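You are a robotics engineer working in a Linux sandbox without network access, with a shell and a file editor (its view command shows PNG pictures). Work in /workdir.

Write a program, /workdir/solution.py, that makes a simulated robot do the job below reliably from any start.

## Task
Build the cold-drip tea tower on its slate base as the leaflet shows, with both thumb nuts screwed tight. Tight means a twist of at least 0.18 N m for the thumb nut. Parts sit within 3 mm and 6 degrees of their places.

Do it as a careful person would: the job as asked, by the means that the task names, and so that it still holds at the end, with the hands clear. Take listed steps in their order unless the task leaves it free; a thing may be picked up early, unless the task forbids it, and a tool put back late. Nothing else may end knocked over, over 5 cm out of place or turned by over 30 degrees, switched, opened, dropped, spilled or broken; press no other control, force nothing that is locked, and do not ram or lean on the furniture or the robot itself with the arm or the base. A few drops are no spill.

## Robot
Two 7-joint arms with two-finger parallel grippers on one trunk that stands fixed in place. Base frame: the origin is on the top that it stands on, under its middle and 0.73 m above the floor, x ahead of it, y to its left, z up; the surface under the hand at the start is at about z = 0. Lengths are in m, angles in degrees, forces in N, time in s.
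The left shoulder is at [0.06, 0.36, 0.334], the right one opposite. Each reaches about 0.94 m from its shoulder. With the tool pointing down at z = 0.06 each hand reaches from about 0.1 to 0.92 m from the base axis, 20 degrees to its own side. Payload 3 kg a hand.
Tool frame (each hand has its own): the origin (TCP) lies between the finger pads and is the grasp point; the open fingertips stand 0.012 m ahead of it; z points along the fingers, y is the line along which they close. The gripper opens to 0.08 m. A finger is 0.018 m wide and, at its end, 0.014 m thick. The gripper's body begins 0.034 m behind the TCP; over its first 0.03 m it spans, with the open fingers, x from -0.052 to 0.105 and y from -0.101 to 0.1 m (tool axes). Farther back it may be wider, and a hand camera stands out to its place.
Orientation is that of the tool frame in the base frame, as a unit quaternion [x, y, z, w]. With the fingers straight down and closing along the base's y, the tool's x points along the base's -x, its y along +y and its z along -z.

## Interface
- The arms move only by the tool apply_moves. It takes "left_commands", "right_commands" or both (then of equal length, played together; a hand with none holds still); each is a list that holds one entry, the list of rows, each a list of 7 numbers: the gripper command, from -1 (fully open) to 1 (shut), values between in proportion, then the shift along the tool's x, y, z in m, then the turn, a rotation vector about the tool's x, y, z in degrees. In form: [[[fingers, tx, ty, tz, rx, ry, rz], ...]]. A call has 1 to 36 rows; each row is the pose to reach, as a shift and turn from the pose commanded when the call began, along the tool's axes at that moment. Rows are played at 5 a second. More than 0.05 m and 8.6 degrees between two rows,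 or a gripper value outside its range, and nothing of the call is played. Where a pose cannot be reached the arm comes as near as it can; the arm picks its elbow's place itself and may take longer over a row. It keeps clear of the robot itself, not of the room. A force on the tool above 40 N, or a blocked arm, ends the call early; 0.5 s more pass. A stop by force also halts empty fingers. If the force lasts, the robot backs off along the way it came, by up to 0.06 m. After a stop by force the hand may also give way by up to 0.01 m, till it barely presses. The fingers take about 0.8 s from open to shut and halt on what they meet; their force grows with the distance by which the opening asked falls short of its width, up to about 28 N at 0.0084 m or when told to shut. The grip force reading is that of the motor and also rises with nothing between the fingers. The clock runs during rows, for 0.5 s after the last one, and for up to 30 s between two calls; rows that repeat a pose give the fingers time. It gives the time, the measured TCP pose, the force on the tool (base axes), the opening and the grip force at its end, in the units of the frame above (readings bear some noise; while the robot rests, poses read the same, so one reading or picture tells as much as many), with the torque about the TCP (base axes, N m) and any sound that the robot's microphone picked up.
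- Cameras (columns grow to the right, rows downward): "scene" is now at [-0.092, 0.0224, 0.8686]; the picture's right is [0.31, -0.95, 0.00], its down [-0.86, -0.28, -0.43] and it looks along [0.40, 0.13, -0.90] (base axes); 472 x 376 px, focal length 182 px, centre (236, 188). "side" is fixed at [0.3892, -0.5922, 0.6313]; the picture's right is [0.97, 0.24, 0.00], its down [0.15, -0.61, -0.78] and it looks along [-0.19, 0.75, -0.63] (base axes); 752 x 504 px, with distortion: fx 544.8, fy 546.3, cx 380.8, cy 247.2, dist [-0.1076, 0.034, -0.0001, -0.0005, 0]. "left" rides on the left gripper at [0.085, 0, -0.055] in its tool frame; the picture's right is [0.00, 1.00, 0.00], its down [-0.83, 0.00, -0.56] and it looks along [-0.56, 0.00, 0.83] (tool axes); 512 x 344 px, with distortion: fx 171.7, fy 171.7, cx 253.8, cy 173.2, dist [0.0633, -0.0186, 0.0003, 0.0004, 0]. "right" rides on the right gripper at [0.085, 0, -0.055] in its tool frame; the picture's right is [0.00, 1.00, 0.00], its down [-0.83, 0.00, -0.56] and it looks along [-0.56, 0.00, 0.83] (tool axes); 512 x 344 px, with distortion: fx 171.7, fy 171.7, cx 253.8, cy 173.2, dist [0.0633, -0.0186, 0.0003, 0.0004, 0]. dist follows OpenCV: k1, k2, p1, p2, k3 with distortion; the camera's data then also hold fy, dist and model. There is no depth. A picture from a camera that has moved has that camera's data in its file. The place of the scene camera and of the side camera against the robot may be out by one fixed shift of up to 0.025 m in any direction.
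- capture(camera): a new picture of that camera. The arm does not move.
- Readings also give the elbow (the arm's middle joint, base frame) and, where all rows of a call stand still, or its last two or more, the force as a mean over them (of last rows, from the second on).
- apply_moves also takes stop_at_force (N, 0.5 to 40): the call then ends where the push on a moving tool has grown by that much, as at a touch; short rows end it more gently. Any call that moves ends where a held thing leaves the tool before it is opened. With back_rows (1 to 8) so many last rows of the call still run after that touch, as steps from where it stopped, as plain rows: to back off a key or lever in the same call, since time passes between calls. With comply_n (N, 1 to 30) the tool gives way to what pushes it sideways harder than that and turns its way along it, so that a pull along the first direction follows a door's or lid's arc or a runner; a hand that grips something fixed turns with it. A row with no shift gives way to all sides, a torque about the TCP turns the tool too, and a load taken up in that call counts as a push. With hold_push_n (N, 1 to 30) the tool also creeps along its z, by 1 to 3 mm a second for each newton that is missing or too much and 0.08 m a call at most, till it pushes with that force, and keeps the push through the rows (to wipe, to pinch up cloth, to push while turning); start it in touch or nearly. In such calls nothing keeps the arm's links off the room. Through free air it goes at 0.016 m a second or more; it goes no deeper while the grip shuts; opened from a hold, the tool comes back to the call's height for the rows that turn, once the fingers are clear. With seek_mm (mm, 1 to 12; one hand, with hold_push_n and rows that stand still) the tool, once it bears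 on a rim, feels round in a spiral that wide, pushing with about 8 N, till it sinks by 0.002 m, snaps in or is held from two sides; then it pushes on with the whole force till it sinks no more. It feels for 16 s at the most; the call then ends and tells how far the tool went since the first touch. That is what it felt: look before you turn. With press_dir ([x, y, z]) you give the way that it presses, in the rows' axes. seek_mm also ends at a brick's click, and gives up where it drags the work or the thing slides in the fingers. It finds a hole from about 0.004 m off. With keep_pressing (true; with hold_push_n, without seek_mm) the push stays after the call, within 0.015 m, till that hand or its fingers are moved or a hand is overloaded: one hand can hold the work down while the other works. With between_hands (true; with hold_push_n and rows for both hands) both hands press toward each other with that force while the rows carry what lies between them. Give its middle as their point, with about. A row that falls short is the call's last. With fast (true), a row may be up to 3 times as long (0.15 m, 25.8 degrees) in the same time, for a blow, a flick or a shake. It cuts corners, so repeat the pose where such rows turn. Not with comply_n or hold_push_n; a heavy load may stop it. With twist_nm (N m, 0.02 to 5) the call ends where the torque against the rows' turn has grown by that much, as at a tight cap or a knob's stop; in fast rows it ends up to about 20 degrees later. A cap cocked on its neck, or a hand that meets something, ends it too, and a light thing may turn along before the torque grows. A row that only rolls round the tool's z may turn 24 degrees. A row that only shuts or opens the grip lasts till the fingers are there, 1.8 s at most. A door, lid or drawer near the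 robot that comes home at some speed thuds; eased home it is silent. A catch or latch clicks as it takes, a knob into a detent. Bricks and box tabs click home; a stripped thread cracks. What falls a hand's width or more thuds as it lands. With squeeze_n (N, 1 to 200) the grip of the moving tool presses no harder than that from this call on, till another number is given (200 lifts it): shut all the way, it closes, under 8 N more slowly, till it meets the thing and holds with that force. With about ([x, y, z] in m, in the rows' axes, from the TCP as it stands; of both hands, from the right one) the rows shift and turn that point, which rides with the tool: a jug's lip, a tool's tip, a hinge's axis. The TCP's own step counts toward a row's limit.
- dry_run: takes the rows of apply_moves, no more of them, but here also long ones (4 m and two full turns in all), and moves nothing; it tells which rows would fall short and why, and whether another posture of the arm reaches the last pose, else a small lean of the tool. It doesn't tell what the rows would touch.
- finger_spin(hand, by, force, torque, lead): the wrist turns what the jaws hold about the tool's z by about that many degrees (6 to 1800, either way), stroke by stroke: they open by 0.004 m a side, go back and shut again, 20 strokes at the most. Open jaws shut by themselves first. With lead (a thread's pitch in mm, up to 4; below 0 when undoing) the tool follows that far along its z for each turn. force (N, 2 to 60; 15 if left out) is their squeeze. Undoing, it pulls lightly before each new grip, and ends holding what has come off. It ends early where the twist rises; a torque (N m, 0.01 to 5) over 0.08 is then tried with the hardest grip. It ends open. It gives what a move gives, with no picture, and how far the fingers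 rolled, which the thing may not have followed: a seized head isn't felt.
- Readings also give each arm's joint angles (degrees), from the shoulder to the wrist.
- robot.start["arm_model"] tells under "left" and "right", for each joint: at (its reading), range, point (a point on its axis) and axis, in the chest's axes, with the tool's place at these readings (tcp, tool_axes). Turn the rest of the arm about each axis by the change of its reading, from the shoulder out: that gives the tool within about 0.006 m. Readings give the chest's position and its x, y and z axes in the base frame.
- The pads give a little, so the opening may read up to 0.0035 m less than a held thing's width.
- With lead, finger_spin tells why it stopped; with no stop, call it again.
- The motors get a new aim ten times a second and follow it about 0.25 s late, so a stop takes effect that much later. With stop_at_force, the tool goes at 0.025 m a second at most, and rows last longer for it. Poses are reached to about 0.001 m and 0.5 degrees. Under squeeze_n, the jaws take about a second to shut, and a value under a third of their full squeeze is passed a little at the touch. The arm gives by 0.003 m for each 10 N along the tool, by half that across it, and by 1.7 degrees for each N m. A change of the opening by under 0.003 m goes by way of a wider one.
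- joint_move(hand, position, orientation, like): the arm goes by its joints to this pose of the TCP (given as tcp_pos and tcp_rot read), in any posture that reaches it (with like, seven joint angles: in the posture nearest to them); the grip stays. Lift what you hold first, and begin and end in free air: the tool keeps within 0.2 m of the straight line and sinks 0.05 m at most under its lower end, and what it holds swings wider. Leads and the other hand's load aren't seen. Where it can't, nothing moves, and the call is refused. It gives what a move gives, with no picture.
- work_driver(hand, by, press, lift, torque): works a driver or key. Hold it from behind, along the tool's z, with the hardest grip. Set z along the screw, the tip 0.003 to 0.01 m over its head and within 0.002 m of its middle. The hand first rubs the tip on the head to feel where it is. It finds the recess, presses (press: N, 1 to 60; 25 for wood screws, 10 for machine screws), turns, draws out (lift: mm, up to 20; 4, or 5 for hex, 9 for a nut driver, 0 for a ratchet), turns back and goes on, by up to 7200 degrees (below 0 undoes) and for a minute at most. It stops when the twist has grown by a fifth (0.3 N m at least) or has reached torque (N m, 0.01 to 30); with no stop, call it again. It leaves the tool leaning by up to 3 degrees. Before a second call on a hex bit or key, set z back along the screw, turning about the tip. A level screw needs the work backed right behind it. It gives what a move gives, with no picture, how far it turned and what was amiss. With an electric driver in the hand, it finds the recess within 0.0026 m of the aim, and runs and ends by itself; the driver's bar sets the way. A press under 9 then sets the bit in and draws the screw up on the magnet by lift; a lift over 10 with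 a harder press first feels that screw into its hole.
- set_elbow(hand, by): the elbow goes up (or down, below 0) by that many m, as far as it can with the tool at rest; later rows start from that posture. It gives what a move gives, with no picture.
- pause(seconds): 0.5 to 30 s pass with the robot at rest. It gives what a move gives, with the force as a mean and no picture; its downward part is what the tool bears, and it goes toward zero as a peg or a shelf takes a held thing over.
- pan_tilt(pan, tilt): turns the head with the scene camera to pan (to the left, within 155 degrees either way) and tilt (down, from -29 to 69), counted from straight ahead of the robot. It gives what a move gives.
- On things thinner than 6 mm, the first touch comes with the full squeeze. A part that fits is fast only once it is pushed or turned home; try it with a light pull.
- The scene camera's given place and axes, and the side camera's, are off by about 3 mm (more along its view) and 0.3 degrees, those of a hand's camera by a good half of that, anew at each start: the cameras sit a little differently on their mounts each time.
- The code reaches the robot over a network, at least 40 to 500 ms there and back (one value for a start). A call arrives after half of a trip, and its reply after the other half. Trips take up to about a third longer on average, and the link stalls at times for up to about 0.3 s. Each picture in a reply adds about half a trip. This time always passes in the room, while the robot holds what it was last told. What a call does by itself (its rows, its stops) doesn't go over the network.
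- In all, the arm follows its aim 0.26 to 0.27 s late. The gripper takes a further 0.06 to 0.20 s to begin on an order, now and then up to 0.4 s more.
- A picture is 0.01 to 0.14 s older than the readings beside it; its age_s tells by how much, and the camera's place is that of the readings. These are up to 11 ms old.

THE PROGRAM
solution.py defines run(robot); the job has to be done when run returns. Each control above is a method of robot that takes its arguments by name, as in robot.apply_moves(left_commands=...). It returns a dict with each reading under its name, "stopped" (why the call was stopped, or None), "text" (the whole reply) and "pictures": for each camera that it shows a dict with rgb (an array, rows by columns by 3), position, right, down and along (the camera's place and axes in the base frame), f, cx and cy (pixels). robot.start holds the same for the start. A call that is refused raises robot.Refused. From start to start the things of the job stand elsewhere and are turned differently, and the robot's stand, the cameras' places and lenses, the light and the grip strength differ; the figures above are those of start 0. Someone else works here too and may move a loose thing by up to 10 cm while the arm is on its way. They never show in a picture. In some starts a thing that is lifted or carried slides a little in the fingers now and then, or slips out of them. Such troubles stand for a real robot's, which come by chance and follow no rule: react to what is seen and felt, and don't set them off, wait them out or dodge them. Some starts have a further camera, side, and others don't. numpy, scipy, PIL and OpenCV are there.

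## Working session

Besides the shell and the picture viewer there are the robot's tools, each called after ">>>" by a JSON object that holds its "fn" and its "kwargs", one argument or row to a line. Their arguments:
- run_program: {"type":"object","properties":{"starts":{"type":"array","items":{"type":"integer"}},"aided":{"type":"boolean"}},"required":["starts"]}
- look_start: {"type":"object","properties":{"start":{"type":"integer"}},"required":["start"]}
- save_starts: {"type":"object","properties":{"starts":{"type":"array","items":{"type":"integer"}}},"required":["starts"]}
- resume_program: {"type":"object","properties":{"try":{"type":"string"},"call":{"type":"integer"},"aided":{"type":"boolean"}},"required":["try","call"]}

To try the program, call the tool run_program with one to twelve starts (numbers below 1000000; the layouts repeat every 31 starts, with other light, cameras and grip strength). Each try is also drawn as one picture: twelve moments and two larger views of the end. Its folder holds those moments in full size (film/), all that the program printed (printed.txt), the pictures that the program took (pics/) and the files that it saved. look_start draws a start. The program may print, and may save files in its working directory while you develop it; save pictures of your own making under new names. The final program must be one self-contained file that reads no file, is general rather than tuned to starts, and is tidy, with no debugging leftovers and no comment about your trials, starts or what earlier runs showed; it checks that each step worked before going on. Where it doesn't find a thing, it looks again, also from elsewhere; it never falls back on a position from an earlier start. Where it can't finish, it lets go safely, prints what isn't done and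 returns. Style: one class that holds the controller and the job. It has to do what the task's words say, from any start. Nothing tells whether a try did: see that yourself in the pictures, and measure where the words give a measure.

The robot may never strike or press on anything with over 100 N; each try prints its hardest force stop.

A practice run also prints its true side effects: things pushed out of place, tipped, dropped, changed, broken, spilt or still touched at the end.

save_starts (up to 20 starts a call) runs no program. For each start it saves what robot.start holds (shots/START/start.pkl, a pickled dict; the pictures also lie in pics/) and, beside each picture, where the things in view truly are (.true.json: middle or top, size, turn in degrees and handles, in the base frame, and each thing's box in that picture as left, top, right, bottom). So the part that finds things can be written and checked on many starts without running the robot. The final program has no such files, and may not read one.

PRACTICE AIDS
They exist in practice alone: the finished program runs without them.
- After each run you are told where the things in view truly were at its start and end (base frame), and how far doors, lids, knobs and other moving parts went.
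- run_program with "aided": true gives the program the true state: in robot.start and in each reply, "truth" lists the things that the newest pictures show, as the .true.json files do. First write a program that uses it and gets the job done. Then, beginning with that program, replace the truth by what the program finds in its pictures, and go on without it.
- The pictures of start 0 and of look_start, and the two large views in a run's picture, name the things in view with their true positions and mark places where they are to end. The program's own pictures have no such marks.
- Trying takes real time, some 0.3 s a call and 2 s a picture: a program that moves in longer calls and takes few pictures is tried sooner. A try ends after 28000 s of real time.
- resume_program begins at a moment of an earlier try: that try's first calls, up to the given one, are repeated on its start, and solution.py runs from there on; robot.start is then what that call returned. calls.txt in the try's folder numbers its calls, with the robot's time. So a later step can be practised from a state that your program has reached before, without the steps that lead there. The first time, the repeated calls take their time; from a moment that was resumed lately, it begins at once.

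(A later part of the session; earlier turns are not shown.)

```bash
cd /workdir && cat src/f_world.py
```

```text
    # ------------------------------------------------------------------ what stands where

    def standing(self, spot, foot=0.0):
        """The place (origin, axes) of an upright thing at a spot (x, y, yaw)."""
        return np.array([spot[0], spot[1], foot]), self.turn("z", np.radians(spot[2]))

    def resting(self, kind, tilt, spot):
        """The place of a part that rests on the table at a tilt, with its middle over a spot."""
        axes = self.turn("z", np.radians(spot[2])) @ self.turn("y", np.radians(tilt))
        return np.array([*spot[:2], self.waist(kind, tilt)]) - PARTS[kind][1] / 2 * axes[:, 2], axes

    @staticmethod
    def waist(kind, tilt):
        """The height of a resting part's middle."""
        return RESTS[kind][tilt][0] / 1000 if tilt else PARTS[kind][1] / 2

    def spot_of(self, place):
        return np.array([*place[0][:2], self.yaw_and_lean(place[1])[0]])

    def seat(self, along):
        """The spot that lies so far along the base from its middle."""
        return self.base + along * self.turn("z", np.radians(self.base[2]))[:, 0]

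    def bulk(self, kind, spot, foot=0.0, tilt=0):
        radius, height = PARTS[kind][:2]
        if tilt % 180:
            return [(*spot, max(height / 2, radius), radius, 0, foot, foot + self.waist(kind, tilt) + radius)]
        return [(*spot, 0, 0, radius, foot, foot + height)] + [(*spot, .07, 0, .017, foot, foot + height)] * (kind == "yoke")

    def fixtures(self):
        """The wall, the next table, the leaflet as a stack of slabs, and the base with all that is on it."""
        solids = [(0.3, -1.1, 0, 0.6, 0.5, 0, 0, 0.2), (1.29 if self.leaflet is None else self.leaflet[0] + 0.62, 0, 0, 0.5, 2, 0, 0, 2)]
        if self.leaflet is None:
            return solids + [(.64 + .28 * z, .1, 0, .15 - .28 * z, .45, 0, 0, z + .0265) for z in np.arange(.1, .26, .0265)]
        x, y, yaw = self.leaflet
        solids += [(x + .28 * z, y, yaw, .0965 - .28 * z, .22, 0, 0, z + .0265) for z in np.arange(0, .26, .0265)]
        if self.base is not None:
            solids += [(*self.base, .1, .06, 0, 0, .02)] + [(*self.seat(along), 0, 0, .004, 0, .139) for along in (-.07, .07)]
            for kind, along, _, foot in self.built:
                solids += self.bulk(kind, self.seat(along), foot)
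        return solids

    def top(self):
        """The height of the tallest thing that is known to be near the robot."""
        return max([0.14] + [foot + PARTS[kind][1] for kind, *_, foot in self.built])

    def clutter(self, *but):
        return [solid for part in self.loose if not any(part is other for other in but)
                for solid in self.bulk(part["kind"], part["spot"], 0, part["tilt"])]

    def taken(self, *but):
        """Where a loose part cannot be: the room of all other things."""
        hidden = [(*self.leaflet + (.15, 0, 0), .2, .21, 0, 0, .1), (-.05, 0, 0, .05, 0, .075, 0, .1)]
        return self.stand() + self.fixtures() + self.clutter(*but) + hidden

    def missing(self, kind):
        """How many parts of a kind are neither built in nor known to be on the table."""
        return sum(step[0] == kind for step in STEPS[len(self.built):]) - sum(part["kind"] == kind for part in self.loose)

    def forget(self, part):
        self.loose = [other for other in self.loose if other is not part]

    def lose(self, part, how):
        """Leaves it to the next survey to find a part that may have fallen over."""
        self.forget(part)
        self.upset.add(part["kind"])
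        raise RuntimeError(f"the {part['kind']} {how}")

    def parking(self, hand):
        """Where the idle hand waits: so far round that its shoulder's housing is turned away from the work."""
        yaw = 128 * SIDE[hand]
        return SHOULDER[hand] + self.turn("z", np.radians(yaw)) @ (0.64, 0, 0.02), yaw

    def surroundings(self, hand, *but):
        """All that the hand could meet while the other one is parked."""
        other = HANDS[hand == "left"]
        point, yaw = self.parking(other)
        parked = self.posture(other, point[None], np.array([yaw]), np.zeros(1))[0]
        return self.robot_solids(hand, parked) + self.fixtures() + self.clutter(*but)

    # ------------------------------------------------------------------ getting about

    def give_up(self, hand, point, rot):
        """Keeps later plans away from a pose that the hand could not get to."""
        self.barred.append((hand, point, rot))
        raise RuntimeError(f"the {hand} hand did not get through")

    def swing(self, hand, point, rot, joints):
        """Moves by the joints to a pose in a posture; returns whether the robot could."""
        try:
            self.call("joint_move", hand=hand, position=point.tolist(), like=np.degrees(joints).tolist(),
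                      orientation=Rotation.from_matrix(rot).as_quat().tolist())
        except self.robot.Refused:
            return False
        self.check_grip(hand)
        return True

    def straighten(self, hand):
        """Brings the elbow back upright in small steps, with the tool at rest."""
        point, rot = self.order[hand]
        yaw, lean = self.yaw_and_lean(rot)
        goal, room = self.posture(hand, point[None], np.array([yaw]), np.array([lean]))
        steps = max(int(np.abs(goal[0] - self.joints(hand)).max() / 0.7 + 0.5), 1) if room[0] > 0 else 0
        for joints in np.linspace(self.joints(hand), goal[0], steps + 1)[1:]:
            if not self.swing(hand, point, rot, joints):
                break
        if self.gap(self.pose(hand), self.order[hand]) > 0.0025:
            self.order[hand] = self.pose(hand)

    def leg(self, hand, point, yaw, lean):
        """Tries to get to the pose over the top of anything that may stand on the table; returns whether it did."""
        ceiling = 0.14 if self.base is None else 0.08
        solids = self.robot_solids(hand) + self.fixtures() + [(.3, .1, 0, .45, .6, 0, 0, ceiling)]
        way = self.route(hand, point, yaw, lean, solids)
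        stopped = self.play(hand, way + way[-1:] * 2) if way else "not there"
        self.note("leg", point, yaw, lean, way and len(way), stopped)
        if stopped not in (None, "not there"):
            raise RuntimeError(f"the {hand} hand was held up: {stopped}")
        if not stopped:
            self.order[hand] = way[-1]
        self.straighten(hand)
        return not stopped

    def come_out(self, hand, point, yaw, lean):
        """Goes to a free place high over the table, on the side of a pose that is hard to get to or away from."""
        bearing = np.clip(self.bearing(hand, point), -55, 55)
        yaw, lean = bearing + self.twist(hand, point, yaw), np.clip(lean, 0, 35)
        point = SHOULDER[hand] + self.turn("z", np.radians(bearing)) @ (0.42, 0, 0.09)
        if not self.leg(hand, point, yaw, lean):
            # From above the tower, the robot may be left to find the way by its joints.
            self.rise(hand, max(0.42 - self.pose(hand)[0][2], 0))
            if self.pose(hand)[0][2] > self.top() + 0.06 + 0.08 * bool(self.held):
                self.swing(hand, point, self.attitude(yaw, lean), self.posture(hand, point[None], np.array([yaw]), np.array([lean]))[0][0])
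                self.order[hand] = self.pose(hand)

    def travel(self, hand, point, yaw, lean=0.0):
        """Goes to the pose, by a detour if need be."""
        start = self.order[hand][0], *self.yaw_and_lean(self.order[hand][1])
        for detour in (None, None, start, (point, yaw, lean)):
            if detour:
                self.come_out(hand, *detour)
            if self.leg(hand, point, yaw, lean):
                return
        self.give_up(hand, point, self.attitude(yaw, lean))

    def park(self, hand):
        point, yaw = self.parking(hand)
        if np.linalg.norm(self.pose(hand)[0] - point) > 0.03:
            self.travel(hand, point, yaw)

    def use(self, hand):
        self.park(HANDS[hand == "left"])

    def settle(self, hand, point, rot):
        """Goes straight to the pose."""
        for _ in range(2):
            stopped = self.slide(hand, point, rot, 0.015)
            if stopped not in (None, "not there"):
                raise RuntimeError(f"the {hand} hand was held up: {stopped}")
            if self.gap(self.pose(hand), (point, rot)) < 0.0025:
                return
        self.give_up(hand, point, rot)

    def rise(self, hand, by):
        stopped = by and self.slide(hand, self.order[hand][0] + by * UP, step=0.015)
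        if stopped and stopped != "not there":
            raise RuntimeError(f"the {hand} hand was held up: {stopped}")

    def grip(self, hand, opening, **options):
        self.opening[hand] = opening
        self.play(hand, [self.order[hand]], **options)

    # ------------------------------------------------------------------ looking

    def view(self, hand):
        picture = self.call("capture", camera=hand)["pictures"][hand]
        return self.develop(hand, picture, self.pose(hand), self.state[hand + "_grip_width"])

    def view_from(self, hand, eye, yaw, lean, target):
        """A list with a picture of the target, from as near to the asked place as the arm can go; empty if it can't."""
        out, swing, leans = (grid.ravel() for grid in np.meshgrid(np.arange(-.15, .16, .05), np.arange(-60, 61, 20),
                                                                  (0, 10, 22, 34, 46)))
        eyes = eye + np.outer(out, self.turn("z", np.radians(self.bearing(hand, eye)))[:, 0])
        rots = self.attitude(yaw + swing, leans)
        points = eyes - rots @ CAMERA[0]
        rays = (target - eyes) / np.linalg.norm(target - eyes, axis=1, keepdims=True)
        aside = np.degrees(np.arccos(np.clip((rays * (rots @ CAMERA[1])).sum(1), -1, 1)))
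        joints, room = self.posture(hand, points, yaw + swing, leans)
        gaps = self.clearance(hand, joints, self.surroundings(hand), 0.08)
        cost = 300 * np.abs(out) + 0.5 * np.abs(swing) + 0.3 * np.abs(leans - lean) + 2 * np.maximum(aside - 26, 0)
        cost[(room < 5) | (gaps < 0.03) | (aside > 40)] = np.inf
        best = np.argmin(cost)
        if np.isinf(cost[best]):
            return []
        self.use(hand)
        self.opening[hand] = 0.08
        dip = max(0.125 - points[best, 2], 0)
        try:
            self.travel(hand, points[best] + dip * UP, yaw + swing[best], leans[best])
        except RuntimeError:
            return []
        self.rise(hand, -dip)
        view = self.view(hand)
        self.rise(hand, dip)
        return [view]

    def overview(self, hand, shift=0.0):
        views = []
        for x, y, yaw in SURVEY[hand]:
            views += self.view_from(hand, np.array([x - shift, y + shift, 0.42]), yaw + 500 * shift, 34, np.array([x, y, 0]))
        return views

    def close_views(self, target, height):
        """Two pictures of a point from different sides and from that height over it, or else from higher up."""
        views = []
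        hands = sorted(HANDS, key=lambda hand: abs(np.linalg.norm((target - SHOULDER[hand])[:2]) - 0.5))
        for z, hand, swing in ((height + more, hand, swing) for more in (0, 0.04, 0.1) for hand in hands for swing in (-50, 50)):
            if len(views) < 2:
                yaw = self.bearing(hand, target) + swing
                views += self.view_from(hand, target + self.turn("z", np.radians(yaw)) @ (-0.35 * z, 0, z), yaw, 10, target)
        return views

    def take_stock(self, views):
        """Looks for the leaflet, the base and the parts that are missing; returns whether all are now known."""
        if self.leaflet is None:
            score, spot = self.search(SIGNS["leaflet"], views, (.45, .8, -.35, .55))[0]
            if score < 0.4:
                return False
            self.leaflet = spot
        if self.base is None:
            score, spot = self.search(SIGNS["base"], views, TABLE, self.stand() + self.fixtures())[0]
            if score < 0.5:
                return False
            self.base = self.spot_of(self.fit(SHAPES["base"], self.standing(spot), views, FLAT * 5)[0])
        for kind in PARTS:
            decoys = [(*spot, 0, 0, 0.01, 0, 0.01) for what, spot in self.decoys if what == kind]
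            for _ in range(self.missing(kind)):
                tilts = [0] + [tilt for tilt in RESTS.get(kind, ()) if kind in self.upset and (kind, tilt) in SIGNS]
                window = WHOLE_TABLE if kind in self.upset else TABLE
                score, spot, tilt = max(((*self.search(self.looks(SIGNS, kind, tilt), views, window, self.taken() + decoys)[0], tilt)
                                         for tilt in tilts), key=lambda item: item[0])
                self.note("stock", kind, tilt, score, spot)
                if score > 0.4:
                    self.loose.append(dict(kind=kind, spot=spot, tilt=tilt, unsure=kind in self.upset))
        return not any(self.missing(kind) for kind in PARTS)

    @staticmethod
    def looks(table, kind, tilt):
        return table.get((kind, tilt), table[kind])

    def survey(self):
        """Looks over the table, and again from elsewhere while something is missing."""
        views = []
        for shift in (0, 0.06, -0.06):
            for hand in HANDS:
                views += self.overview(hand, shift)
            if views and self.take_stock(views):
                return
            self.decoys = self.decoys if shift == 0 else []
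            self.upset |= {kind for kind in PARTS if shift and self.missing(kind)}
        if self.base is None:
            raise RuntimeError("the slate base and the leaflet were not both found")

    def calibrate(self, hand):
        """Learns how the hand's camera sits on its mount, from pictures of the base out of three directions."""
        views, middle = [], np.array([*self.base[:2], 0.02])
        for swing, height, lean in ((-90, 0.28, 10), (0, 0.22, 0), (90, 0.28, 10)):
            yaw = self.bearing(hand, middle) + swing
            views += self.view_from(hand, middle + self.turn("z", np.radians(yaw)) @ (-0.04, 0, height), yaw, lean, middle)
        if views:
            self.find_base(views)
            place, _ = self.fit(SHAPES["base"], self.standing(self.base), views, FLAT + STEADY, calibrate=True)
            self.base = self.spot_of(place)

    def tower(self):
        """The shape of the base with all that is on it."""
        shape = {colour: list(drums) for colour, drums in SHAPES["base"].items()}
        for kind, along, _, level in self.built:
            for colour, drums in SHAPES[kind].items():
                shape.setdefault(colour, []).extend(np.add(drums, 1000 * np.array([along, 0, 0, 0, level, level])))
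        return shape

    def past_load(self, view):
        """The view without what the held part hides."""
        if not self.held:
            return view
        origin, axes = self.joined(view["tool"], self.held["place"])
        free = view["free"].copy()
        for *_, half_x, half_y, radius, foot, top in self.bulk(self.held["part"]["kind"], np.zeros(3)):
            corners = np.vstack([self.loop(0, half_x, half_y, radius + 0.001, 40) + z * UP for z in (foot, top)])
            cv2.fillConvexPoly(free, cv2.convexHull(np.round(self.project(view, origin + corners @ axes.T)).astype(np.int32)), 0)
        return dict(view, free=free)

    def find_base(self, views, close=False):
        """Brings the base's spot up to date, also if it has been moved; from close up, the hand may hide it."""
        shape, views = self.tower(), [self.past_load(view) for view in views]
        place, met = self.fit(shape, self.standing(self.base), views, FLAT)
        if met < 0.3:
            x, y, yaw = self.base
            spot = self.search(SIGNS["base"], views, (x - .13, x + .13, y - .13, y + .13))[0][1]
            spot[2] = yaw + (spot[2] - yaw + 90) % 180 - 90
            other, better = self.fit(shape, self.standing(spot), views, FLAT * 5, (9, 5, 2.5, 2))
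            if better > met + 0.1:
                place, met = other, better
        self.note("basemet", met)
        if met > 0.2:
            self.base = self.spot_of(place)
        elif not close:
            raise RuntimeError("the base is not where it was")

    def match(self, kind, tilt, spot, views):
        """Fits a part that rests at a tilt near a spot; returns the share of its outline that is met, and its spot."""
        middle, slack = PARTS[kind][1] / 2 * UP, FLAT * (2, 2, 0, 0, 0, 8 if tilt else 2)
        (origin, axes), met = self.fit(self.looks(SHAPES, kind, tilt), self.resting(kind, tilt, spot), views, slack,
                                       (8, 5) * bool(tilt) + (5, 2.5, 2), pivot=middle, level=True)
        return met, self.spot_of((origin + axes @ middle, axes))

    def find(self, part, views):
        """Brings a loose part's spot up to date; returns whether the pictures show it."""
        kind, tilt, (x, y, yaw) = part["kind"], part["tilt"], part["spot"]
        for reach in (0.012, 0.13):
            found = self.search(self.looks(SIGNS, kind, tilt), views, (x - reach, x + reach, y - reach, y + reach), self.taken(part))
            fits = []
            for score, spot in found + [(0, part["spot"].copy())]:
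                spot[2] = yaw + (spot[2] - yaw + 90) % 180 - 90 if kind == "yoke" else yaw
                fits.append((*self.match(kind, tilt, spot, views), score))
            met, spot, score = max(fits, key=lambda item: item[0] + 0.1 * item[2])
            self.note("seen", kind, reach, met, score)
            if met > (0.25 if score > 0.35 else 0.28 if np.hypot(spot[0] - x, spot[1] - y) < 0.006 else 0.5):
                part["spot"] = spot
                return True
        return False

    def how_it_lies(self, part, views):
        """The best fit of a part at any tilt, as (merit, tilt, spot)."""
        kind, (x, y, _) = part["kind"], part["spot"]
        fits = [(0, 0, part["spot"])]
        for tilt in (0, *RESTS.get(kind, ())):
            signs = self.looks(SIGNS, kind, tilt)
            for score, spot in self.search(signs, views, (x - .07, x + .07, y - .07, y + .07), self.taken(part),
                                           4 if len(signs[1]) > 1 else 1):
                for yaw in range(0, 360, 30) if tilt % 180 and len(signs[1]) == 1 else spot[2:]:
                    met, fitted = self.match(kind, tilt, (*spot[:2], yaw), views)
                    self.note("lies", kind, tilt, met, score, fitted)
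                    fits.append((met * score, tilt, fitted))
        merit, tilt, spot = max(fits, key=lambda item: item[0])
        if kind == "thumb nut" and tilt != 90:
            # Its outline is much the same either way up, but upside down it shows its dark hole.
            rings = np.array([self.loop(0, 0, 0, radius, 16) + (*spot[:2], PARTS[kind][1]) for radius in (0.003, 0.0072)])
            inner, outer = np.prod([self.sample(view["rgb"], self.project(view, rings)).mean((1, 2)) for view in views], axis=0)
            self.note("hole", (inner / outer) ** (1 / len(views)))
            tilt = 180 if inner < 0.58 ** len(views) * outer else 0
        return merit, tilt, spot

    def examine(self, part):
        """Looks closely at a part that may have fallen over."""
        views = self.close_views(np.array([*part["spot"][:2], 0.02]), 0.08 + PARTS[part["kind"]][1])
        if views:
            merit, tilt, spot = self.how_it_lies(part, views)
            if merit < 0.15:
                self.decoys.append((part["kind"], part["spot"]))
                self.lose(part, "is not where it seemed to be")
            part.update(tilt=tilt, spot=spot, unsure=False)
```

```bash
cd /workdir && cat src/g_job.py
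```

```text
    # ------------------------------------------------------------------ planning

    @staticmethod
    def fingertip(lean):
        """How far the fingers reach below the grip."""
        return 0.012 * np.cos(np.radians(lean)) + 0.009 * np.sin(np.radians(abs(lean)))

    def holds(self, kind, lean):
        """The ways to hold an upright part: where the grip is (in the axes of the tool's yaw), its yaws and its width."""
        height, width = PARTS[kind][2] + self.fingertip(lean), PARTS[kind][3]
        if kind != "yoke":
            return [(np.array([0, 0, height]), ALL_ROUND, width)]
        return [(np.array([0, aside, height]), np.array([skew, skew + 180.0]), width)
                for skew in (0, 20, -20, 40, -40) for aside in (-0.0325, 0.0325)]

    def turnings(self, kind, tilt, goal):
        """The ways to take a part and to set it down at a tilt, each as (hold, lean) before and after."""
        if not tilt:
            # A leaning hand takes the part nearer to its fingertips, which leaves it more room.
            shy = {lean: np.sin(np.radians(lean)) * np.array([0.006, 0, 0.003 * np.sign(lean)]) for lean in LEANS}
            return [(((grip + shy[lean], *rest), lean),) * 2 for lean in LEANS for grip, *rest in self.holds(kind, lean)]
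        middle, ways = self.waist(kind, tilt) * UP, []
        along = (RESTS[kind][tilt][1] / 1000 - PARTS[kind][1] / 2) * UP
        # A fallen lid is taken by its rim.
        width = 2 * PARTS[kind][0] if kind == "lid" else PARTS[kind][3]
        for sign, lean in ((sign, lean) for sign in (1, -1) for lean in LEANS if tilt > 120 or abs(sign * tilt - lean) < 105):
            grip = middle + self.turn("y", np.radians(sign * tilt)) @ along
            grip[2] = max(grip[2], self.fingertip(lean) + 0.002)
            # Both ends of a pillar are alike.
            facing = np.array([0.0, 180] if kind == "pillar" else [90.0 - 90 * sign])
            ideal = lean + sign * (goal - tilt)
            # The table limits the hand's lean, but a part that is set down a little askew settles by itself.
            later = np.clip(ideal, *((-25, 45) if kind == "thumb nut" else (-35, 55 if goal or PARTS[kind][1] < 0.05 else 70)))
            if abs(later - ideal) > (20 if kind == "thumb nut" else 11.5):
                continue
            after = self.waist(kind, goal) * UP + self.turn("y", np.radians(later - lean)) @ (grip - middle)
            # A part that is only moved may be taken askew, a slim one more so.
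            for skew in (0, 25, -25, 45, -45)[:5 if width < 0.03 else 3] if goal == tilt < 180 and kind != "lid" else (0,):
                hold = self.turn("z", np.radians(-skew)) @ grip, facing + skew if tilt % 180 else ALL_ROUND, width
                ways.append(((hold, lean), ((after, facing if goal % 180 else ALL_ROUND, width), later)))
        if 70 < goal == tilt < 100 and kind in ("drip valve", "leaf chamber"):
            # These two are short enough to be taken by their ends.
            hold = middle + 0.016 * UP, np.array([90.0, 270]), PARTS[kind][1]
            ways += [((hold, lean),) * 2 for lean in LEANS]
        return ways

    def merits(self, hand, hold, lean, spot, feet, solids):
        """For each of a hold's yaws, how well the hand has the part at a spot over a span of heights; below 0 if it can't."""
        yaws = spot[2] + hold[1]
        grips = np.array([*spot[:2], 0]) + self.turn("z", np.radians(yaws)) @ hold[0]
        points = np.vstack([grips + foot * UP for foot in np.linspace(*feet, 4)])
        joints, room = self.posture(hand, points, np.tile(yaws, 4), np.full(len(points), float(lean)))
        gap = self.clearance(hand, joints, solids, self.gape(hold)).reshape(4, -1).min(0)
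        # The robot finds no way to a pose that has its wrist behind the mast.
        room = np.minimum(room, 115 - np.degrees(joints[:, 0])).reshape(4, -1).min(0)
        comfort = np.minimum(gap, 0.04) + 0.0005 * np.minimum(room, 25) - 2e-5 * np.abs(self.twist(hand, grips, yaws))
        return np.minimum(np.minimum(gap / 0.015, (room - 2) / 8), 1 + comfort)

    def stance(self, hand, hold, lean, spot, feet, solids):
        """The merit of the hold's best yaw, and that yaw; one amid other good ones is preferred."""
        merits = self.merits(hand, hold, lean, spot, feet, solids)
        best = np.argmax(merits + 0.03 * sum(np.roll(np.clip(merits, -1, 1), by) for by in (-2, -1, 1, 2)))
        return merits[best], hold[1][best]

    @staticmethod
    def gape(hold):
        return min(hold[2] + 0.02, 0.08)

    def around_seat(self, hand, part, step):
        """The surroundings of a step's seat, without what is stacked under it."""
        seat = self.seat(step[1])[:2]
        return [solid for solid in self.surroundings(hand, part)
                if self.distance(np.array([*seat, solid[7]]), [solid]) > 0.04 * (solid[7] < step[3] + 0.001)]

    def approach(self, step):
        """The height of a part's foot from which it comes straight down onto its seat."""
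        return max(step[2], 0.145) + 0.02

    def plan(self, part, step):
        """Chooses hand and hold, and whether the part goes to its seat or first to a handier spot; None if it can't be had."""
        if part["tilt"]:
            return self.plan_relay(part, HANDS)[1]
        kind, seat, feet = part["kind"], self.seat(step[1]), (step[3], self.approach(step))
        merit, plan, placing = 0.1, None, {hand: -9 for hand in HANDS}
        for lean in (lean for lean in LEANS if abs(lean) <= (25 if kind == "thumb nut" else 35)):
            for hand in HANDS:
                here, there = self.surroundings(hand, part), self.around_seat(hand, part, step)
                for rank, hold in enumerate(self.holds(kind, lean)):
                    pick, pick_yaw = self.stance(hand, hold, lean, part["spot"], (0, LIFT), here)
                    put, put_yaw = self.stance(hand, hold, lean, seat, feet, there)
                    placing[hand] = max(placing[hand], put - 0.01 * abs(lean))
                    worth = min(pick, put) + 0.1 * (pick + put) - 0.006 * abs(lean) - 0.02 * (rank // 2)
                    if worth > merit:
                        merit, plan = worth, dict(hand=hand, lean=lean, hold=hold, pick_yaw=pick_yaw, put_yaw=put_yaw, relay=None)
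            if merit > 0.95:
                return plan
        placer = max(HANDS, key=placing.get)
        if placing[placer] < -0.25:
            raise RuntimeError(f"the seat of the {kind} is out of reach")
        ease, other = self.plan_relay(part, [placer])
        return other if plan is None or 1.2 * min(ease, placing[placer]) - 0.5 > merit else plan

    def takings(self, part, goal, *gone):
        """The ways to take a part towards a tilt with some things gone, best first: (merit, plan, hold and lean after)."""
        kind, ways = part["kind"], []
        for hand in HANDS:
            here = self.surroundings(hand, part, *gone)
            for (hold, lean), after in self.turnings(kind, part["tilt"], goal):
                merit, yaw = self.stance(hand, hold, lean, part["spot"], (0, LIFT), here)
                ways.append((merit, dict(hand=hand, lean=lean, hold=hold, pick_yaw=yaw), after))
        return sorted(ways, key=lambda way: 0.002 * abs(way[1]["lean"]) + 5 * abs(way[1]["hold"][0][1]) - way[0])

    @staticmethod
    def goals(kind, tilt):
        """The tilts at which a part may be set down, best first: nearer to upright by one turn of the hand, or as it is."""
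        return (0,) if not tilt else (max(rest for rest in RESTS[kind] if rest < tilt) if tilt > 120 else 0, tilt)

    def plan_relay(self, part, takers, away=None):
        """How well, and how, a part can be moved to a spot on the table from which one of the takers can go on."""
        merit, plan = 0.1, None
        for goal in self.goals(part["kind"], part["tilt"]):
            for pick, way, after in self.takings(part, goal)[:4]:
                if pick > merit + 0.05:
                    ease, relay = self.relay(part, way["hand"], *after, goal, takers, away)
                    if min(pick, ease) > merit:
                        merit, plan = min(pick, ease), dict(way, relay=relay)
            if merit > 0.3:
                break
        return merit, plan

    def make_room(self, part):
        """A neighbour that keeps the hands from a part, and the plan that takes it away."""
        others = sorted((other for other in self.loose if other is not part),
                        key=lambda other: -np.linalg.norm((other["spot"] - part["spot"])[:2]))
        enough = min(self.takings(part, part["tilt"], *others)[0][0], 0.3)
        blockers = others if enough > 0.15 else []
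        for other in list(blockers):
            rest = [blocker for blocker in blockers if blocker is not other]
            if self.takings(part, part["tilt"], *rest)[0][0] >= enough:
                blockers = rest
        for other in reversed(blockers):
            plan = self.plan_relay(other, HANDS, part["spot"])[1]
            if plan:
                return other, plan
        self.barred.clear()
        raise RuntimeError(f"the {part['kind']} is out of reach")

    def relay(self, part, hand, hold, lean, tilt, takers, away):
        """How well, and where, a hold can set a part down on a free spot that a taker can reach and that is far from away."""
        kind = part["kind"]
        here = {each: self.surroundings(each, part) for each in HANDS}
        spots = np.stack(np.meshgrid(np.arange(.1, .6, .02), np.arange(-.4, .58, .02), 0.0), -1).reshape(-1, 3)
        space = self.distance(spots + 0.01 * UP, here[hand]) - (0.087 if kind == "yoke" else PARTS[kind][:1 + bool(tilt)].max())
        scores = np.minimum(space, 0.14 if tilt else 0.08) - (space < 0.015)
        scores -= 0.03 * np.linalg.norm(spots[:, :2] - part["spot"][:2], axis=1)
        strain = {each: np.maximum(np.abs(np.linalg.norm((spots - SHOULDER[each])[:, :2], axis=1) - 0.53) - 0.16, 0) for each in HANDS}
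        scores -= 0.5 * strain[hand] + np.min([strain[taker] for taker in takers], axis=0)
        if away is not None:
            scores -= np.linalg.norm((spots - away)[:, :2], axis=1) < 0.24
        yaws = range(0, 360 if tilt % 180 else 180 if kind == "yoke" else 1, 45)
        onward = [take for take, _ in self.turnings(kind, tilt, self.goals(kind, tilt)[0]) if tilt or not take[1]][:4 if tilt else 2]
        best = (0, None)
        for _ in range(16):
            x, y, _ = spots[np.argmax(scores)]
            scores[np.hypot(spots[:, 0] - x, spots[:, 1] - y) < 0.05] = -9
            for spot in (np.array([x, y, yaw]) for yaw in yaws):
                ease, yaw = self.stance(hand, hold, lean, spot, (0, LIFT), here[hand])
                if ease > best[0]:
                    ease = min(ease, max(self.stance(taker, *take, spot, (0, LIFT), here[taker])[0]
                                         for taker in takers for take in onward))
                if ease > best[0]:
                    best = (ease, dict(hand=hand, hold=hold, lean=lean, tilt=tilt, spot=spot, yaw=yaw))
            if best[0] > (0.6 if part["tilt"] else 1) or scores.max() < -0.5:
                break
        return best

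    def tool_at(self, plan, spot, yaw, foot):
        """The tool's pose when the planned hold has the part at a spot."""
        yaw = spot[2] + yaw
        point = np.array([*spot[:2], foot]) + self.turn("z", np.radians(yaw)) @ plan["hold"][0]
        return point, self.attitude(yaw, plan["lean"])

    def go_over(self, plan, spot, yaw, foot):
        self.travel(plan["hand"], self.tool_at(plan, spot, yaw, foot)[0], spot[2] + yaw, plan["lean"])

    # ------------------------------------------------------------------ picking up

    def pick(self, part, plan):
        """Takes the part and lifts it; returns False if it has been moved and needs a new plan."""
        kind, hand, yaw = part["kind"], plan["hand"], plan["pick_yaw"]
        planned = part["spot"].copy()
        self.use(hand)
        self.opening[hand] = self.gape(plan["hold"])
        self.go_over(plan, planned, yaw, LIFT)
        for height in (LIFT,) if part["tilt"] else (LIFT, 0.03):
            if not self.find(part, [self.view(hand)]):
                self.decoys.append((kind, part["spot"]))
                self.lose(part, "is not where it was")
            if np.linalg.norm((part["spot"] - planned) * (1, 1, 0.001)) > 0.01:
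                part["unsure"] = bool(part["tilt"])
                self.rise(hand, LIFT - height)
                return False
            self.settle(hand, *self.tool_at(plan, part["spot"], yaw, 0.03))
        point, rot = self.tool_at(plan, part["spot"], yaw, 0)
        if self.sink(hand, point[2], 0.003):
            if self.pose(hand)[0][2] > point[2] + 0.005:
                self.barred.append((hand, point, rot))
                self.lose(part, "was in the fingers' way")
            point[2] = self.pose(hand)[0][2] + 0.001
        self.settle(hand, point, rot)
        self.grip(hand, 0, squeeze_n=200)
        if abs(self.state[hand + "_grip_width"] - plan["hold"][2]) > (0.008 if part["tilt"] else 0.004):
            self.lose(part, "did not lie right between the fingers")
        self.note_hold(hand, part, plan)
        self.rise(hand, LIFT)
        return True

    def note_hold(self, hand, part, plan):
        """Notes where the part is between the fingers while it still stands on the table."""
        kind, view = part["kind"], self.view(hand)
        point, rot = view["tool"]
        spot = part["spot"].copy()
        if kind != "yoke":
            spot[:2] -= rot[:2, 1] * ((spot[:2] - point[:2]) @ rot[:2, 1])
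            spot[2] = self.yaw_and_lean(rot)[0]
        place = self.resting(kind, part["tilt"], part["spot"] if part["tilt"] else spot)
        if kind == "yoke":
            # The closing fingers may have turned it.
            seen, met = self.fit(SHAPES[kind], place, [view], FLAT)
            place = seen if met > 0.4 else place
        self.held = dict(hand=hand, part=part, plan=plan, place=self.within(view["tool"], place))
        self.held["seen"], self.held["met"] = self.in_fingers(view, self.held["place"])
        radius, height = PARTS[kind][:2]
        if kind == "yoke":
            balls = [((x, 0, 0.007), 0.017) for x in (-.07, -.04, .04, .07)] + [((0, y, 0.007), 0.017) for y in (-.022, .022)]
        else:
            balls = [((x * radius, y * radius, z), 0.3 * radius) for z in np.linspace(0.3 * radius, height - 0.3 * radius, 3)
                     for x, y in ((.7, 0), (-.7, 0), (0, .7), (0, -.7))]
        origin, axes = self.held["place"]
        self.load[hand] = [(*(origin + axes @ centre), size) for centre, size in balls]

    @staticmethod
    def within(frame, place):
        """A place as seen from a frame."""
        return frame[1].T @ (place[0] - frame[0]), frame[1].T @ place[1]

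    @staticmethod
    def joined(frame, place):
        """A place given in a frame, as seen from outside."""
        return frame[0] + frame[1] @ place[0], frame[1] @ place[1]

    def in_fingers(self, view, place):
        """The held part's place in the tool's frame, as the picture shows it, and the share of its outline that is met."""
        kind = self.held["part"]["kind"]
        slack = np.array([.002, .0003, .002, .003, .03, 0]) + (kind == "yoke") * np.array([0, .001, 0, .03, 0, .05])
        place, met = self.fit(SHAPES[kind], self.joined(view["tool"], place), [view], slack,
                              pivot=-place[1].T @ place[0])
        return self.within(view["tool"], place), met

    # ------------------------------------------------------------------ putting down

    def sink(self, hand, height, step, force=3):
        """Goes straight down to a height; returns whether it touched something on the way."""
        return self.slide(hand, [*self.order[hand][0][:2], height], step=step, stop_at_force=force) not in (None, "not there")

    def lower(self, hand, foot, step=0.002, force=3):
        """Lowers the held part till its foot is at a height; returns whether it touched something on the way."""
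        return self.sink(hand, self.pose(hand)[0][2] + foot - self.foot(hand), step, force)

    def push_home(self, hand, entry, home):
        """Lowers the held part as long as it keeps going; returns the height at which its foot came to rest."""
        if entry - home > 0.015:
            if self.lower(hand, entry - 0.008, force=2) and abs(self.foot(hand) - entry) > 0.002:
                self.lower(hand, entry - 0.01, force=2)
            if self.foot(hand) > entry - 0.004:
                return self.foot(hand)
            self.lower(hand, home + 0.006, 0.004, force=10)
        last = np.inf
        while self.lower(hand, home - 0.006, force=4):
            foot = self.foot(hand)
            if foot < home + 0.0015 or foot > last - 0.0007:
                return foot
            last = foot
        raise RuntimeError("the part met nothing at its seat")

    def joggle(self, hand, home):
        """Shifts a part that sticks halfway in to and fro till it goes on; returns its foot's height."""
        stuck = self.spot_of(self.joined(self.pose(hand), self.held["place"]))
        for count in range(12):
            self.carry(hand, stuck + self.turn("z", 2.4 * count) @ (0.0006, 0, 0.3 * (count % 3 - 1)), self.foot(hand) + 0.003)
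            foot = self.push_home(hand, home, home)
            self.note("joggled", count, foot - home)
            if foot < home + 0.0025:
                break
        return foot

    def slide_on(self, hand, entry, home):
        """Starts a pillar on its rod and lets it down in a grip so light that the rod can lead it; returns its foot's height."""
        if not self.lower(hand, entry - 0.008, force=2) or self.foot(hand) > entry + 0.002:
            self.lower(hand, entry - 0.01, force=4)
        if self.foot(hand) < entry - 0.004:
            self.lower(hand, entry - 0.025, force=8)
        foot = self.foot(hand)
        if foot > entry - 0.015:
            return foot
        self.load[hand] = self.held = None
        self.grip(hand, 0, squeeze_n=2)
        self.sink(hand, self.pose(hand)[0][2] + home - foot + 0.001, 0.004, force=6)
        return home

    def carry(self, hand, spot, foot):
        """Brings the held part's foot right over a spot, with the part upright."""
        self.settle(hand, *self.aim(hand, spot, foot))

    def release(self, hand):
        self.load[hand] = self.held = None
        self.grip(hand, min(self.state[hand + "_grip_width"] + 0.014, 0.08))

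    def aim(self, hand, spot, foot):
        """The tool's pose, at about its present yaw, that has the held part upright at a spot."""
        origin, axes = self.held["place"]
        yaw = self.spot_of((origin, self.order[hand][1] @ axes))[2]
        if self.held["part"]["kind"] == "yoke":
            yaw += (spot[2] - yaw + 90) % 180 - 90
        rot = self.turn("z", np.radians(yaw)) @ axes.T
        return np.array([*spot[:2], foot]) - rot @ origin, rot

    def foot(self, hand):
        return self.joined(self.pose(hand), self.held["place"])[0][2]

    def check_hold(self, view):
        """Follows the part if it has slid or tilted in the fingers."""
        held, kind = self.held, self.held["part"]["kind"]
        before = held["seen"]
        fits = [(*self.in_fingers(view, (before[0] + slid * UP, before[1])), slid) for slid in (0, 0.004, 0.008)]
        seen, met, _ = max(fits, key=lambda fit: fit[1] - 8 * fit[2])
        self.note("hold", met, self.within(before, seen))
        if met < 0.7 * held["met"]:
            return
        if kind not in ("pillar", "yoke"):
            # Their pictures tell nothing sure along the line of sight, so only a slide along the fingers is taken.
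            middle = np.mean([drum[4:] for drums in SHAPES[kind].values() for drum in drums]) / 1000
            old, new = (origin + middle * axes[:, 2] - CAMERA[0] for origin, axes in (before, seen))
            slid = new[2] * old[0] / new[0] - old[2]
            seen = before[0] + slid * (slid > 0.002) * UP, before[1]
            self.note("slid", slid)
        held.update(seen=seen, place=self.joined(held["place"], self.within(before, seen)))

    def set_down(self, relay):
        """Sets the held part down on the table."""
        hand, part = relay["hand"], self.held["part"]
        self.go_over(relay, relay["spot"], relay["yaw"], LIFT)
        height = relay["hold"][0][2]
        if not self.sink(hand, height + 0.02, 0.005):
            self.sink(hand, height - 0.005, 0.002)
        if self.pose(hand)[0][2] > height + 0.015:
            raise RuntimeError(f"the {part['kind']} met something on its way down")
        self.release(hand)
        part.update(spot=relay["spot"], tilt=relay["tilt"], unsure=bool(part["tilt"]))
        self.rise(hand, LIFT)

    def insert(self, plan, step):
        """Lines the held part up with its seat and lowers it home, feeling round for the way in if need be."""
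        kind, along, entry, rest = step
        hand = plan["hand"]
        self.go_over(plan, self.seat(along), plan["put_yaw"], self.approach(step))
        self.line_up(hand, along, self.approach(step))
        centre, deepest, tries = np.zeros(3), entry - 0.003, 0
        # The yoke has to meet two rods at once, so it begins in finer steps.
        nudges = np.vstack([0.65 * NUDGES, NUDGES]) if kind == "yoke" else NUDGES
        while tries < len(nudges):
            self.carry(hand, self.seat(along) + centre, entry + 0.008)
            nudge = centre + self.turn("z", np.radians(self.seat(along)[2] + plan["put_yaw"])) @ nudges[tries]
            self.line_up(hand, along, entry + 0.007, nudge)
            foot = (self.slide_on if kind == "pillar" else self.push_home)(hand, entry, rest)
            self.note("lowered", foot - rest, nudge * (1000, 1000, 1))
            if kind == "yoke" and rest + 0.0025 < foot < entry - 0.012:
                foot = self.joggle(hand, rest)
            if foot < rest + 0.0025:
                return
            tries += 1
            if foot < deepest:
                # It went in part of the way, so the seat lies where the part now is.
                self.check_hold(self.view(hand))
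                origin, axes = self.joined(self.pose(hand), self.held["place"])
                centre = np.array([*(origin + axes[:, 2] * (entry - foot) / 2 - self.seat(along))[:2], nudge[2]])
                deepest, tries = foot - 0.006, 1
            self.rise(hand, entry + 0.008 - self.foot(hand))
            if abs(self.yaw_and_lean(self.order[hand][1])[1] - plan["lean"]) > 10:
                break
        raise RuntimeError(f"the {kind} did not go in")

    def line_up(self, hand, along, foot, nudge=0):
        """Looks at the base and the held part, and brings the part over its seat."""
        view = self.view(hand)
        self.find_base([view], close=foot < 0.1)
        self.check_hold(view)
        self.carry(hand, self.seat(along) + nudge, foot)

    def note(self, *what):
        pass
```

```bash
cd /workdir && cat src/h_main.py src/z_run.py.txt; cat dev/harness.py; cat dev/build.sh dev/final.sh
```

```text
    # ------------------------------------------------------------------ the nuts

    def stroke(self, hand, step):
        """The yaw from which the hand can turn furthest clockwise on a nut, and how far."""
        seat = self.seat(step[1])
        yaws = self.bearing(hand, seat) - 45 * SIDE[hand] + np.arange(130, -131, -10)
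        hold = np.zeros(3), yaws - seat[2], PARTS[step[0]][3]
        merits = self.merits(hand, hold, 0, seat, (NUT_GRIP, 0.2), self.around_seat(hand, None, step))
        good = merits > np.clip(np.median(merits), 0.2, 0.9)
        bounds = np.flatnonzero(np.diff(np.r_[0, good, 0])).reshape(-1, 2)
        first, end = bounds[np.argmax(np.diff(bounds))] if len(bounds) else (0, 1)
        return yaws[first], min(yaws[first] - yaws[end - 1], 170)

    def roll(self, hand, angle, pace, goal=None, **options):
        """Turns the tool clockwise about its own axis, or back; returns why it was stopped, or None."""
        point, rot = self.order[hand]
        shift = 0 if goal is None else goal - point
        shares = np.linspace(0, 1, int(abs(angle) / pace) + 2)[1:]
        return self.play(hand, [(point + t * shift, rot @ self.turn("z", np.radians(t * angle))) for t in shares], **options)

    def wind_back(self, hand, point, yaw):
        """Rolls the open fingers back round the nut for the next stroke."""
        self.opening[hand] = 0.04
        self.roll(hand, -((yaw - self.yaw_and_lean(self.order[hand][1])[0] + 60) % 360 - 60), 22, point)

    def tighten(self, hand, point, yaw):
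        """Twists the nut with the hardest grip; returns whether the wrist felt it resist well over what is asked."""
        for twist in (0.36, 0.27):
            self.wind_back(hand, point, yaw)
            self.grip(hand, 0, squeeze_n=200)
            if abs(self.state[hand + "_grip_width"] - PARTS["thumb nut"][3]) > 0.004:
                raise RuntimeError("the fingers did not close on the thumb nut")
            stopped = self.roll(hand, 40, 2, twist_nm=twist)
            self.grip(hand, 0.04)
            self.note("tighten", twist, stopped)
            if stopped and "torque grew" in stopped:
                return True
        return False

    def screw(self, step, last):
        """Runs a nut that sits on its rod down stroke by stroke, and tightens it."""
        strokes = {hand: self.stroke(hand, step) for hand in HANDS}
        hand = max(HANDS, key=lambda hand: strokes[hand][1] + 60 * (hand == last))
        yaw, span = strokes[hand]
        if span < 30:
            self.barred.clear()
            raise RuntimeError("there is no room to turn the thumb nut")
        self.use(hand)
        self.opening[hand] = 0.046
        self.travel(hand, np.array([*self.seat(step[1])[:2], 0.19]), yaw)
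        view = self.view(hand)
        self.find_base([view])
        if not self.shows(step, [view]):
            self.confirm([])
            return
        self.settle(hand, np.array([*self.seat(step[1])[:2], 0.17]), self.attitude(yaw))
        if self.sink(hand, NUT_GRIP, 0.003):
            raise RuntimeError("the fingers met something beside the thumb nut")
        point, turned = np.array([*self.seat(step[1])[:2], NUT_GRIP]), 0
        while turned < 4000:
            reply = self.call("finger_spin", hand=hand, by=float(span), lead=LEAD, force=10, torque=0.25)
            turned += reply.get("fingers rolled", 0)
            self.order[hand] = self.pose(hand)
            if "nothing" in str(reply["stopped"]):
                raise RuntimeError("the fingers lost the thumb nut")
            # The fingers swing round the nut's axis, so it lies about halfway between the ends of a stroke.
            point[:2] = (point[:2] + self.pose(hand)[0][:2]) / 2
            if (reply["stopped"] or turned > 2400) and self.tighten(hand, point, yaw):
                self.built[-1] = (*step[:3], NUT_TIGHT)
                self.note("turned", turned)
                self.rise(hand, 0.06)
                self.note("placed", self.view(hand))
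                return
            turned += 30 * bool(reply["stopped"])
            self.wind_back(hand, point, yaw)
        raise RuntimeError("the thumb nut did not get tight")

    # ------------------------------------------------------------------ the job

    def shows(self, step, views):
        """Whether the pictures show a step's part on its seat."""
        kind, along, _, foot = step
        place = self.standing(self.seat(along), foot)
        seen, met = self.fit(SHAPES[kind], place, views, np.array([.001, .001, .002 if kind == "thumb nut" else .001, 0, 0, 0]))
        self.note("shows", kind, met, 1000 * (seen[0] - place[0]))
        return met > 0.3 and np.linalg.norm((seen[0] - place[0])[:2]) < 0.003

    def confirm(self, views):
        """Checks that the last part is on its seat, also from other sides; if it isn't, its step is open again."""
        kind, along, _, foot = step = self.built[-1]
        if views and self.shows(step, views):
            return
        for view in self.close_views(np.array([*self.seat(along)[:2], foot + PARTS[kind][1]]), 0.13):
            self.find_base([view])
            if self.shows(step, [view]):
                return
        self.built.pop()
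        self.upset.add(kind)
        raise RuntimeError(f"the {kind} is not to be seen on its seat")

    def add(self, step):
        """Takes a part to its seat, or to a handier spot on the table; returns the hand that did it."""
        kind = step[0]
        if self.missing(kind):
            # A part that has slipped and is nowhere on the table may have dropped into its seat.
            self.built.append(step)
            return self.confirm([])
        part = min((part for part in self.loose if part["kind"] == kind),
                   key=lambda part: np.linalg.norm(part["spot"][:2] - self.seat(step[1])[:2]))
        if part["unsure"]:
            self.examine(part)
        plan = self.plan(part, step)
        if plan is None:
            part, plan = self.make_room(part)
        hand = plan["hand"]
        self.note("plan", step, part, plan)
        if not self.pick(part, plan):
            return hand
        if plan["relay"]:
            self.set_down(plan["relay"])
            return hand
        self.insert(plan, step)
        self.release(hand)
        self.forget(part)
        self.built.append(step)
        self.rise(hand, max(0.06, 0.17 - self.pose(hand)[0][2]))
        # The filter is hidden in the chamber, so the depth at which it was felt to rest is its check.
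        if kind != "filter":
            self.confirm([self.view(hand)])
            self.note("placed")
        return hand

    def loose_nut(self):
        return bool(self.built) and self.built[-1][0] == "thumb nut" and self.built[-1][3] > NUT_TIGHT

    def let_go(self):
        """Puts what is held back where it was taken from, and takes the open hands up."""
        if self.held:
            plan, part = self.held["plan"], self.held["part"]
            self.rise(plan["hand"], max(0.16 - self.foot(plan["hand"]), 0))
            self.set_down(dict(plan, spot=part["spot"], tilt=part["tilt"], yaw=plan["pick_yaw"]))
            part["unsure"] = True
        for hand in HANDS:
            if self.opening[hand] == 0:
                self.release(hand)
            self.rise(hand, np.clip(0.34 - self.pose(hand)[0][2], 0, 0.12))

    def take_bearings(self):
        """Frees the hands and looks over the table; the first time, it also learns how the cameras sit."""
        self.let_go()
        self.survey()
        for hand in reversed(HANDS):
            if not self.mount[hand].any():
                self.calibrate(hand)

    def build(self):
        """Works through the leaflet's steps, and starts over from a fresh look after each setback."""
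        hand, setbacks, shaken = None, [], True
        for _ in range(120):
            try:
                if shaken:
                    self.take_bearings()
                    shaken = False
                if self.loose_nut():
                    self.screw(self.built[-1], hand)
                elif len(self.built) < len(STEPS):
                    hand = self.add(STEPS[len(self.built)])
                else:
                    return
            except (RuntimeError, self.robot.Refused) as trouble:
                print("Setback:", trouble)
                self.note("setback", trouble)
                setbacks.append(len(self.built))
                shaken = True
                if setbacks.count(len(self.built)) > 9:
                    return

    def withdraw(self):
        """Leaves with empty hands, well clear of the tower."""
        for action in (self.let_go, lambda: self.park("left"), lambda: self.park("right")):
            try:
                action()
            except (RuntimeError, self.robot.Refused) as trouble:
                print("Setback:", trouble)

    def run(self):
        try:
            self.build()
        finally:
            self.withdraw()
        undone = ["tighten the thumb nut"] * self.loose_nut() + [f"fit the {step[0]}" for step in STEPS[len(self.built):]]
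        print("Not done: " + ", ".join(undone) if undone else "The tower is built and both thumb nuts are tight.")


def run(robot):
    TeaTower(robot).run()

import pickle, time, contextlib, traceback, base64
NAME = {'slate base': 'base', 'globe lid': 'lid'}
def mm(v): return np.round(np.array(v, float) * 1000, 1).tolist()
class Dev(TeaTower):
    KEEP = ('opening', 'load', 'mount', 'leaflet', 'base', 'loose', 'built', 'held', 'barred', 'decoys', 'upset')
    def __init__(s, robot):
        super().__init__(robot); s.shots = []; s.n = 0; s.marks = {}; s.tag = ''; s.seen = {}; s.f = open('log.txt', 'w', buffering=1)
    def say(s, *a): print(f"{s.n:4d} {s.state['t']:6.1f}", *a, file=s.f)
    def call(s, control, **a):
        r = super().call(control, **a); s.n += 1
        if control in ('capture',): return r
        h = a.get('hand') or ('left' if 'left_commands' in a else 'right' if 'right_commands' in a else None)
        if h is None: s.say(control, a, r.get('left_mean force'), r.get('right_mean force')); return r
        st = s.state; p, R = s.pose(h); rows = a.get(h + '_commands', [[]])[0]
        opts = {k: v for k, v in a.items() if 'commands' not in k and k not in ('hand', 'position', 'orientation', 'like')}
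        extra = {k: v for k, v in r.items() if k not in s.robot.start and 'joints allow' not in k and 'mean force' not in k and not k.startswith('stopped')}
        s.say('   ', h[0], control if not rows else f'{len(rows)}r', opts or '', 'p', mm(p), np.round(s.yaw_and_lean(R), 1).tolist(), 'F', st[h + '_force'], 'T', st[h + '_ft_torque'],
              'w', st[h + '_grip_width'], st[h + '_gripper_force'], 'q', np.round(st[h + '_joint angles']).astype(int).tolist(), (r['stopped'] or '')[:95], extra or '')
        return r
    def play(s, hand, poses, **o):
        r = super().play(hand, poses, **o)
        if not r: s.say('MISS', len(poses), mm(s.pose(hand)[0] - poses[-1][0]), np.round(Rotation.from_matrix(s.pose(hand)[1] @ poses[-1][1].T).as_rotvec(degrees=True), 2).tolist())
        return r
    def view(s, hand):
        v = super().view(hand); d = dict(s.state['pictures'][hand])
        who = [f.name for f in traceback.extract_stack()[-5:-1]]
        d.update(cam=hand, tag=who[-1], who=who, truth=s.state.get('truth'), n=s.n, t=s.state['t'], step=len(s.built), rgb=cv2.imencode('.png', d['rgb'])[1],
                 belief=pickle.loads(pickle.dumps({k: getattr(s, k) for k in s.KEEP})))
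        for t in d['truth'] or []: s.seen[t['name'], t['tilt'] > 3] = t
        for h in HANDS: d[h + '_pose'] = s.pose(h); d[h + '_w'] = s.state[h + '_grip_width']
        s.say('PIC', len(s.shots), hand, d['tag']); s.shots.append(d); return v
    def true(s, kind, near):
        ts = [t for t in s.state.get('truth') or [] if NAME.get(t['name'], t['name']) == kind]
        return min(ts, key=lambda t: np.linalg.norm(np.array(t['centre'][:2]) - near[:2])) if ts else None
    def err(s, kind, spot):
        t = s.true(kind, spot)
        if t is None: return ''
        return f"err {mm(spot[:2] - t['centre'][:2])}" + (f" {(spot[2] - t['yaw'] + 90) % 180 - 90:.1f}" if kind in ('base', 'yoke') else '') + f" z {t['foot_top_z']} tilt {t['tilt']}"
    def find_base(s, views, **k):
        super().find_base(views, **k); s.say('BASE', np.round(s.base, 4).tolist(), s.err('base', s.base))
    def find(s, part, views):
        old = part['spot'].copy(); r = super().find(part, views); s.say('FIND', part['kind'], r, 'moved', mm(part['spot'][:2] - old[:2]), s.err(part['kind'], part['spot'])); return r
    def take_stock(s, views):
        r = super().take_stock(views); s.say('STOCK missing', r, 'leaflet', s.leaflet, 'base', s.base, [(p['kind'], mm(p['spot'][:2]), p['tilt']) for p in s.loose]); return r
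    def calibrate(s, hand):
        super().calibrate(hand); s.say('CAL', hand, mm(s.mount[hand]), s.err('base', s.base))
    def examine(s, part):
        super().examine(part); s.say('EXAMINED', part['kind'], part['tilt'], part['spot'], s.err(part['kind'], part['spot']))
    def mark(s, name):
        s.marks[s.n] = pickle.dumps({k: getattr(s, k) for k in s.KEEP}); s.say('MARK', name)
    def add(s, step):
        s.mark(f'===== {step}'); return super().add(step)
    def take_bearings(s):
        s.mark('recover'); s.seen = {}; super().take_bearings(); s.say('TRUTH', [(t['name'], t['centre'], t['tilt']) for t in s.seen.values() if t['tilt'] > 3])
    def screw(s, *a):
        s.mark('screw'); return super().screw(*a)
    def note(s, what, *a):
        if what == 'plan':
            p = a[2]; s.say('PLAN', p['hand'], 'lean', p['lean'], 'yaws', p['pick_yaw'], p.get('put_yaw'), 'relay', p['relay'] and [p['relay'][k] for k in ('spot', 'tilt', 'lean', 'yaw')], 'at', mm(a[1]['spot'][:2]), a[1]['tilt'])
        elif what == 'hold':
            k = s.held['part']['kind']; pl = s.joined(s.pose(s.held['hand']), s.held['place']); mid = pl[0] + pl[1][:, 2] * PARTS[k][1] / 2
            t = s.true(k, mid)
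            s.say('HOLD', k, 'met %.2f' % a[0], 'change', mm(a[1][0]), np.round(Rotation.from_matrix(a[1][1]).as_rotvec(degrees=True), 1).tolist(),
                  t and f"err {mm(mid - t['centre'])} tilt {t['tilt']}")
        elif what == 'placed':
            k, along, _, rest = s.built[-1]; t = s.true(k, s.seat(along)); b = s.true('base', s.base)
            if t and b:
                u = np.array([np.cos(np.radians(b['yaw'])), np.sin(np.radians(b['yaw']))]); u *= np.sign(u @ s.turn('z', np.radians(s.base[2]))[:2, 0])
                s.say('PLACED', k, mm(np.array(t['centre'][:2]) - b['centre'][:2] - along * u), t['foot_top_z'], 'tilt', t['tilt'], 'yaw', t['yaw'], b['yaw'])
        else: s.say(what.upper(), *[np.round(x, 4) if isinstance(x, (float, np.ndarray)) else x for x in a])
    def main(s): s.run()
def run(robot):
    np.set_printoptions(suppress=True, linewidth=200, precision=4)
    s = Main(robot); t0 = time.process_time()
    if STATE: s.__dict__.update(pickle.loads(base64.b64decode(STATE)))
    try: s.main()
    except Exception as e: s.say('EXC', traceback.format_exc()); print('EXC', repr(e))
    print('built', len(s.built), 'cpu', round(time.process_time() - t0))
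    pickle.dump(s.shots, open('shots.pkl', 'wb')); pickle.dump(s.marks, open('marks.pkl', 'wb'))
STATE = None
Main = Dev
#!/bin/bash
cd /workdir; cat src/[a-z]_*.py "$@" > solution.py
#!/bin/bash
cd /workdir; dev/build.sh src/z_run.py.txt; python3 - <<'Q'
import re
s=open('/workdir/solution.py').read()
s=s.replace('\n    def note(self, *what):\n        pass\n','')
s=re.sub(r'^ *self\.note\(.*\n','',s,flags=re.M)
open('/workdir/solution.py','w').write(s); compile(s,'s','exec'); print(len(s.splitlines()),'lines', 'note(' in s)
Q
```

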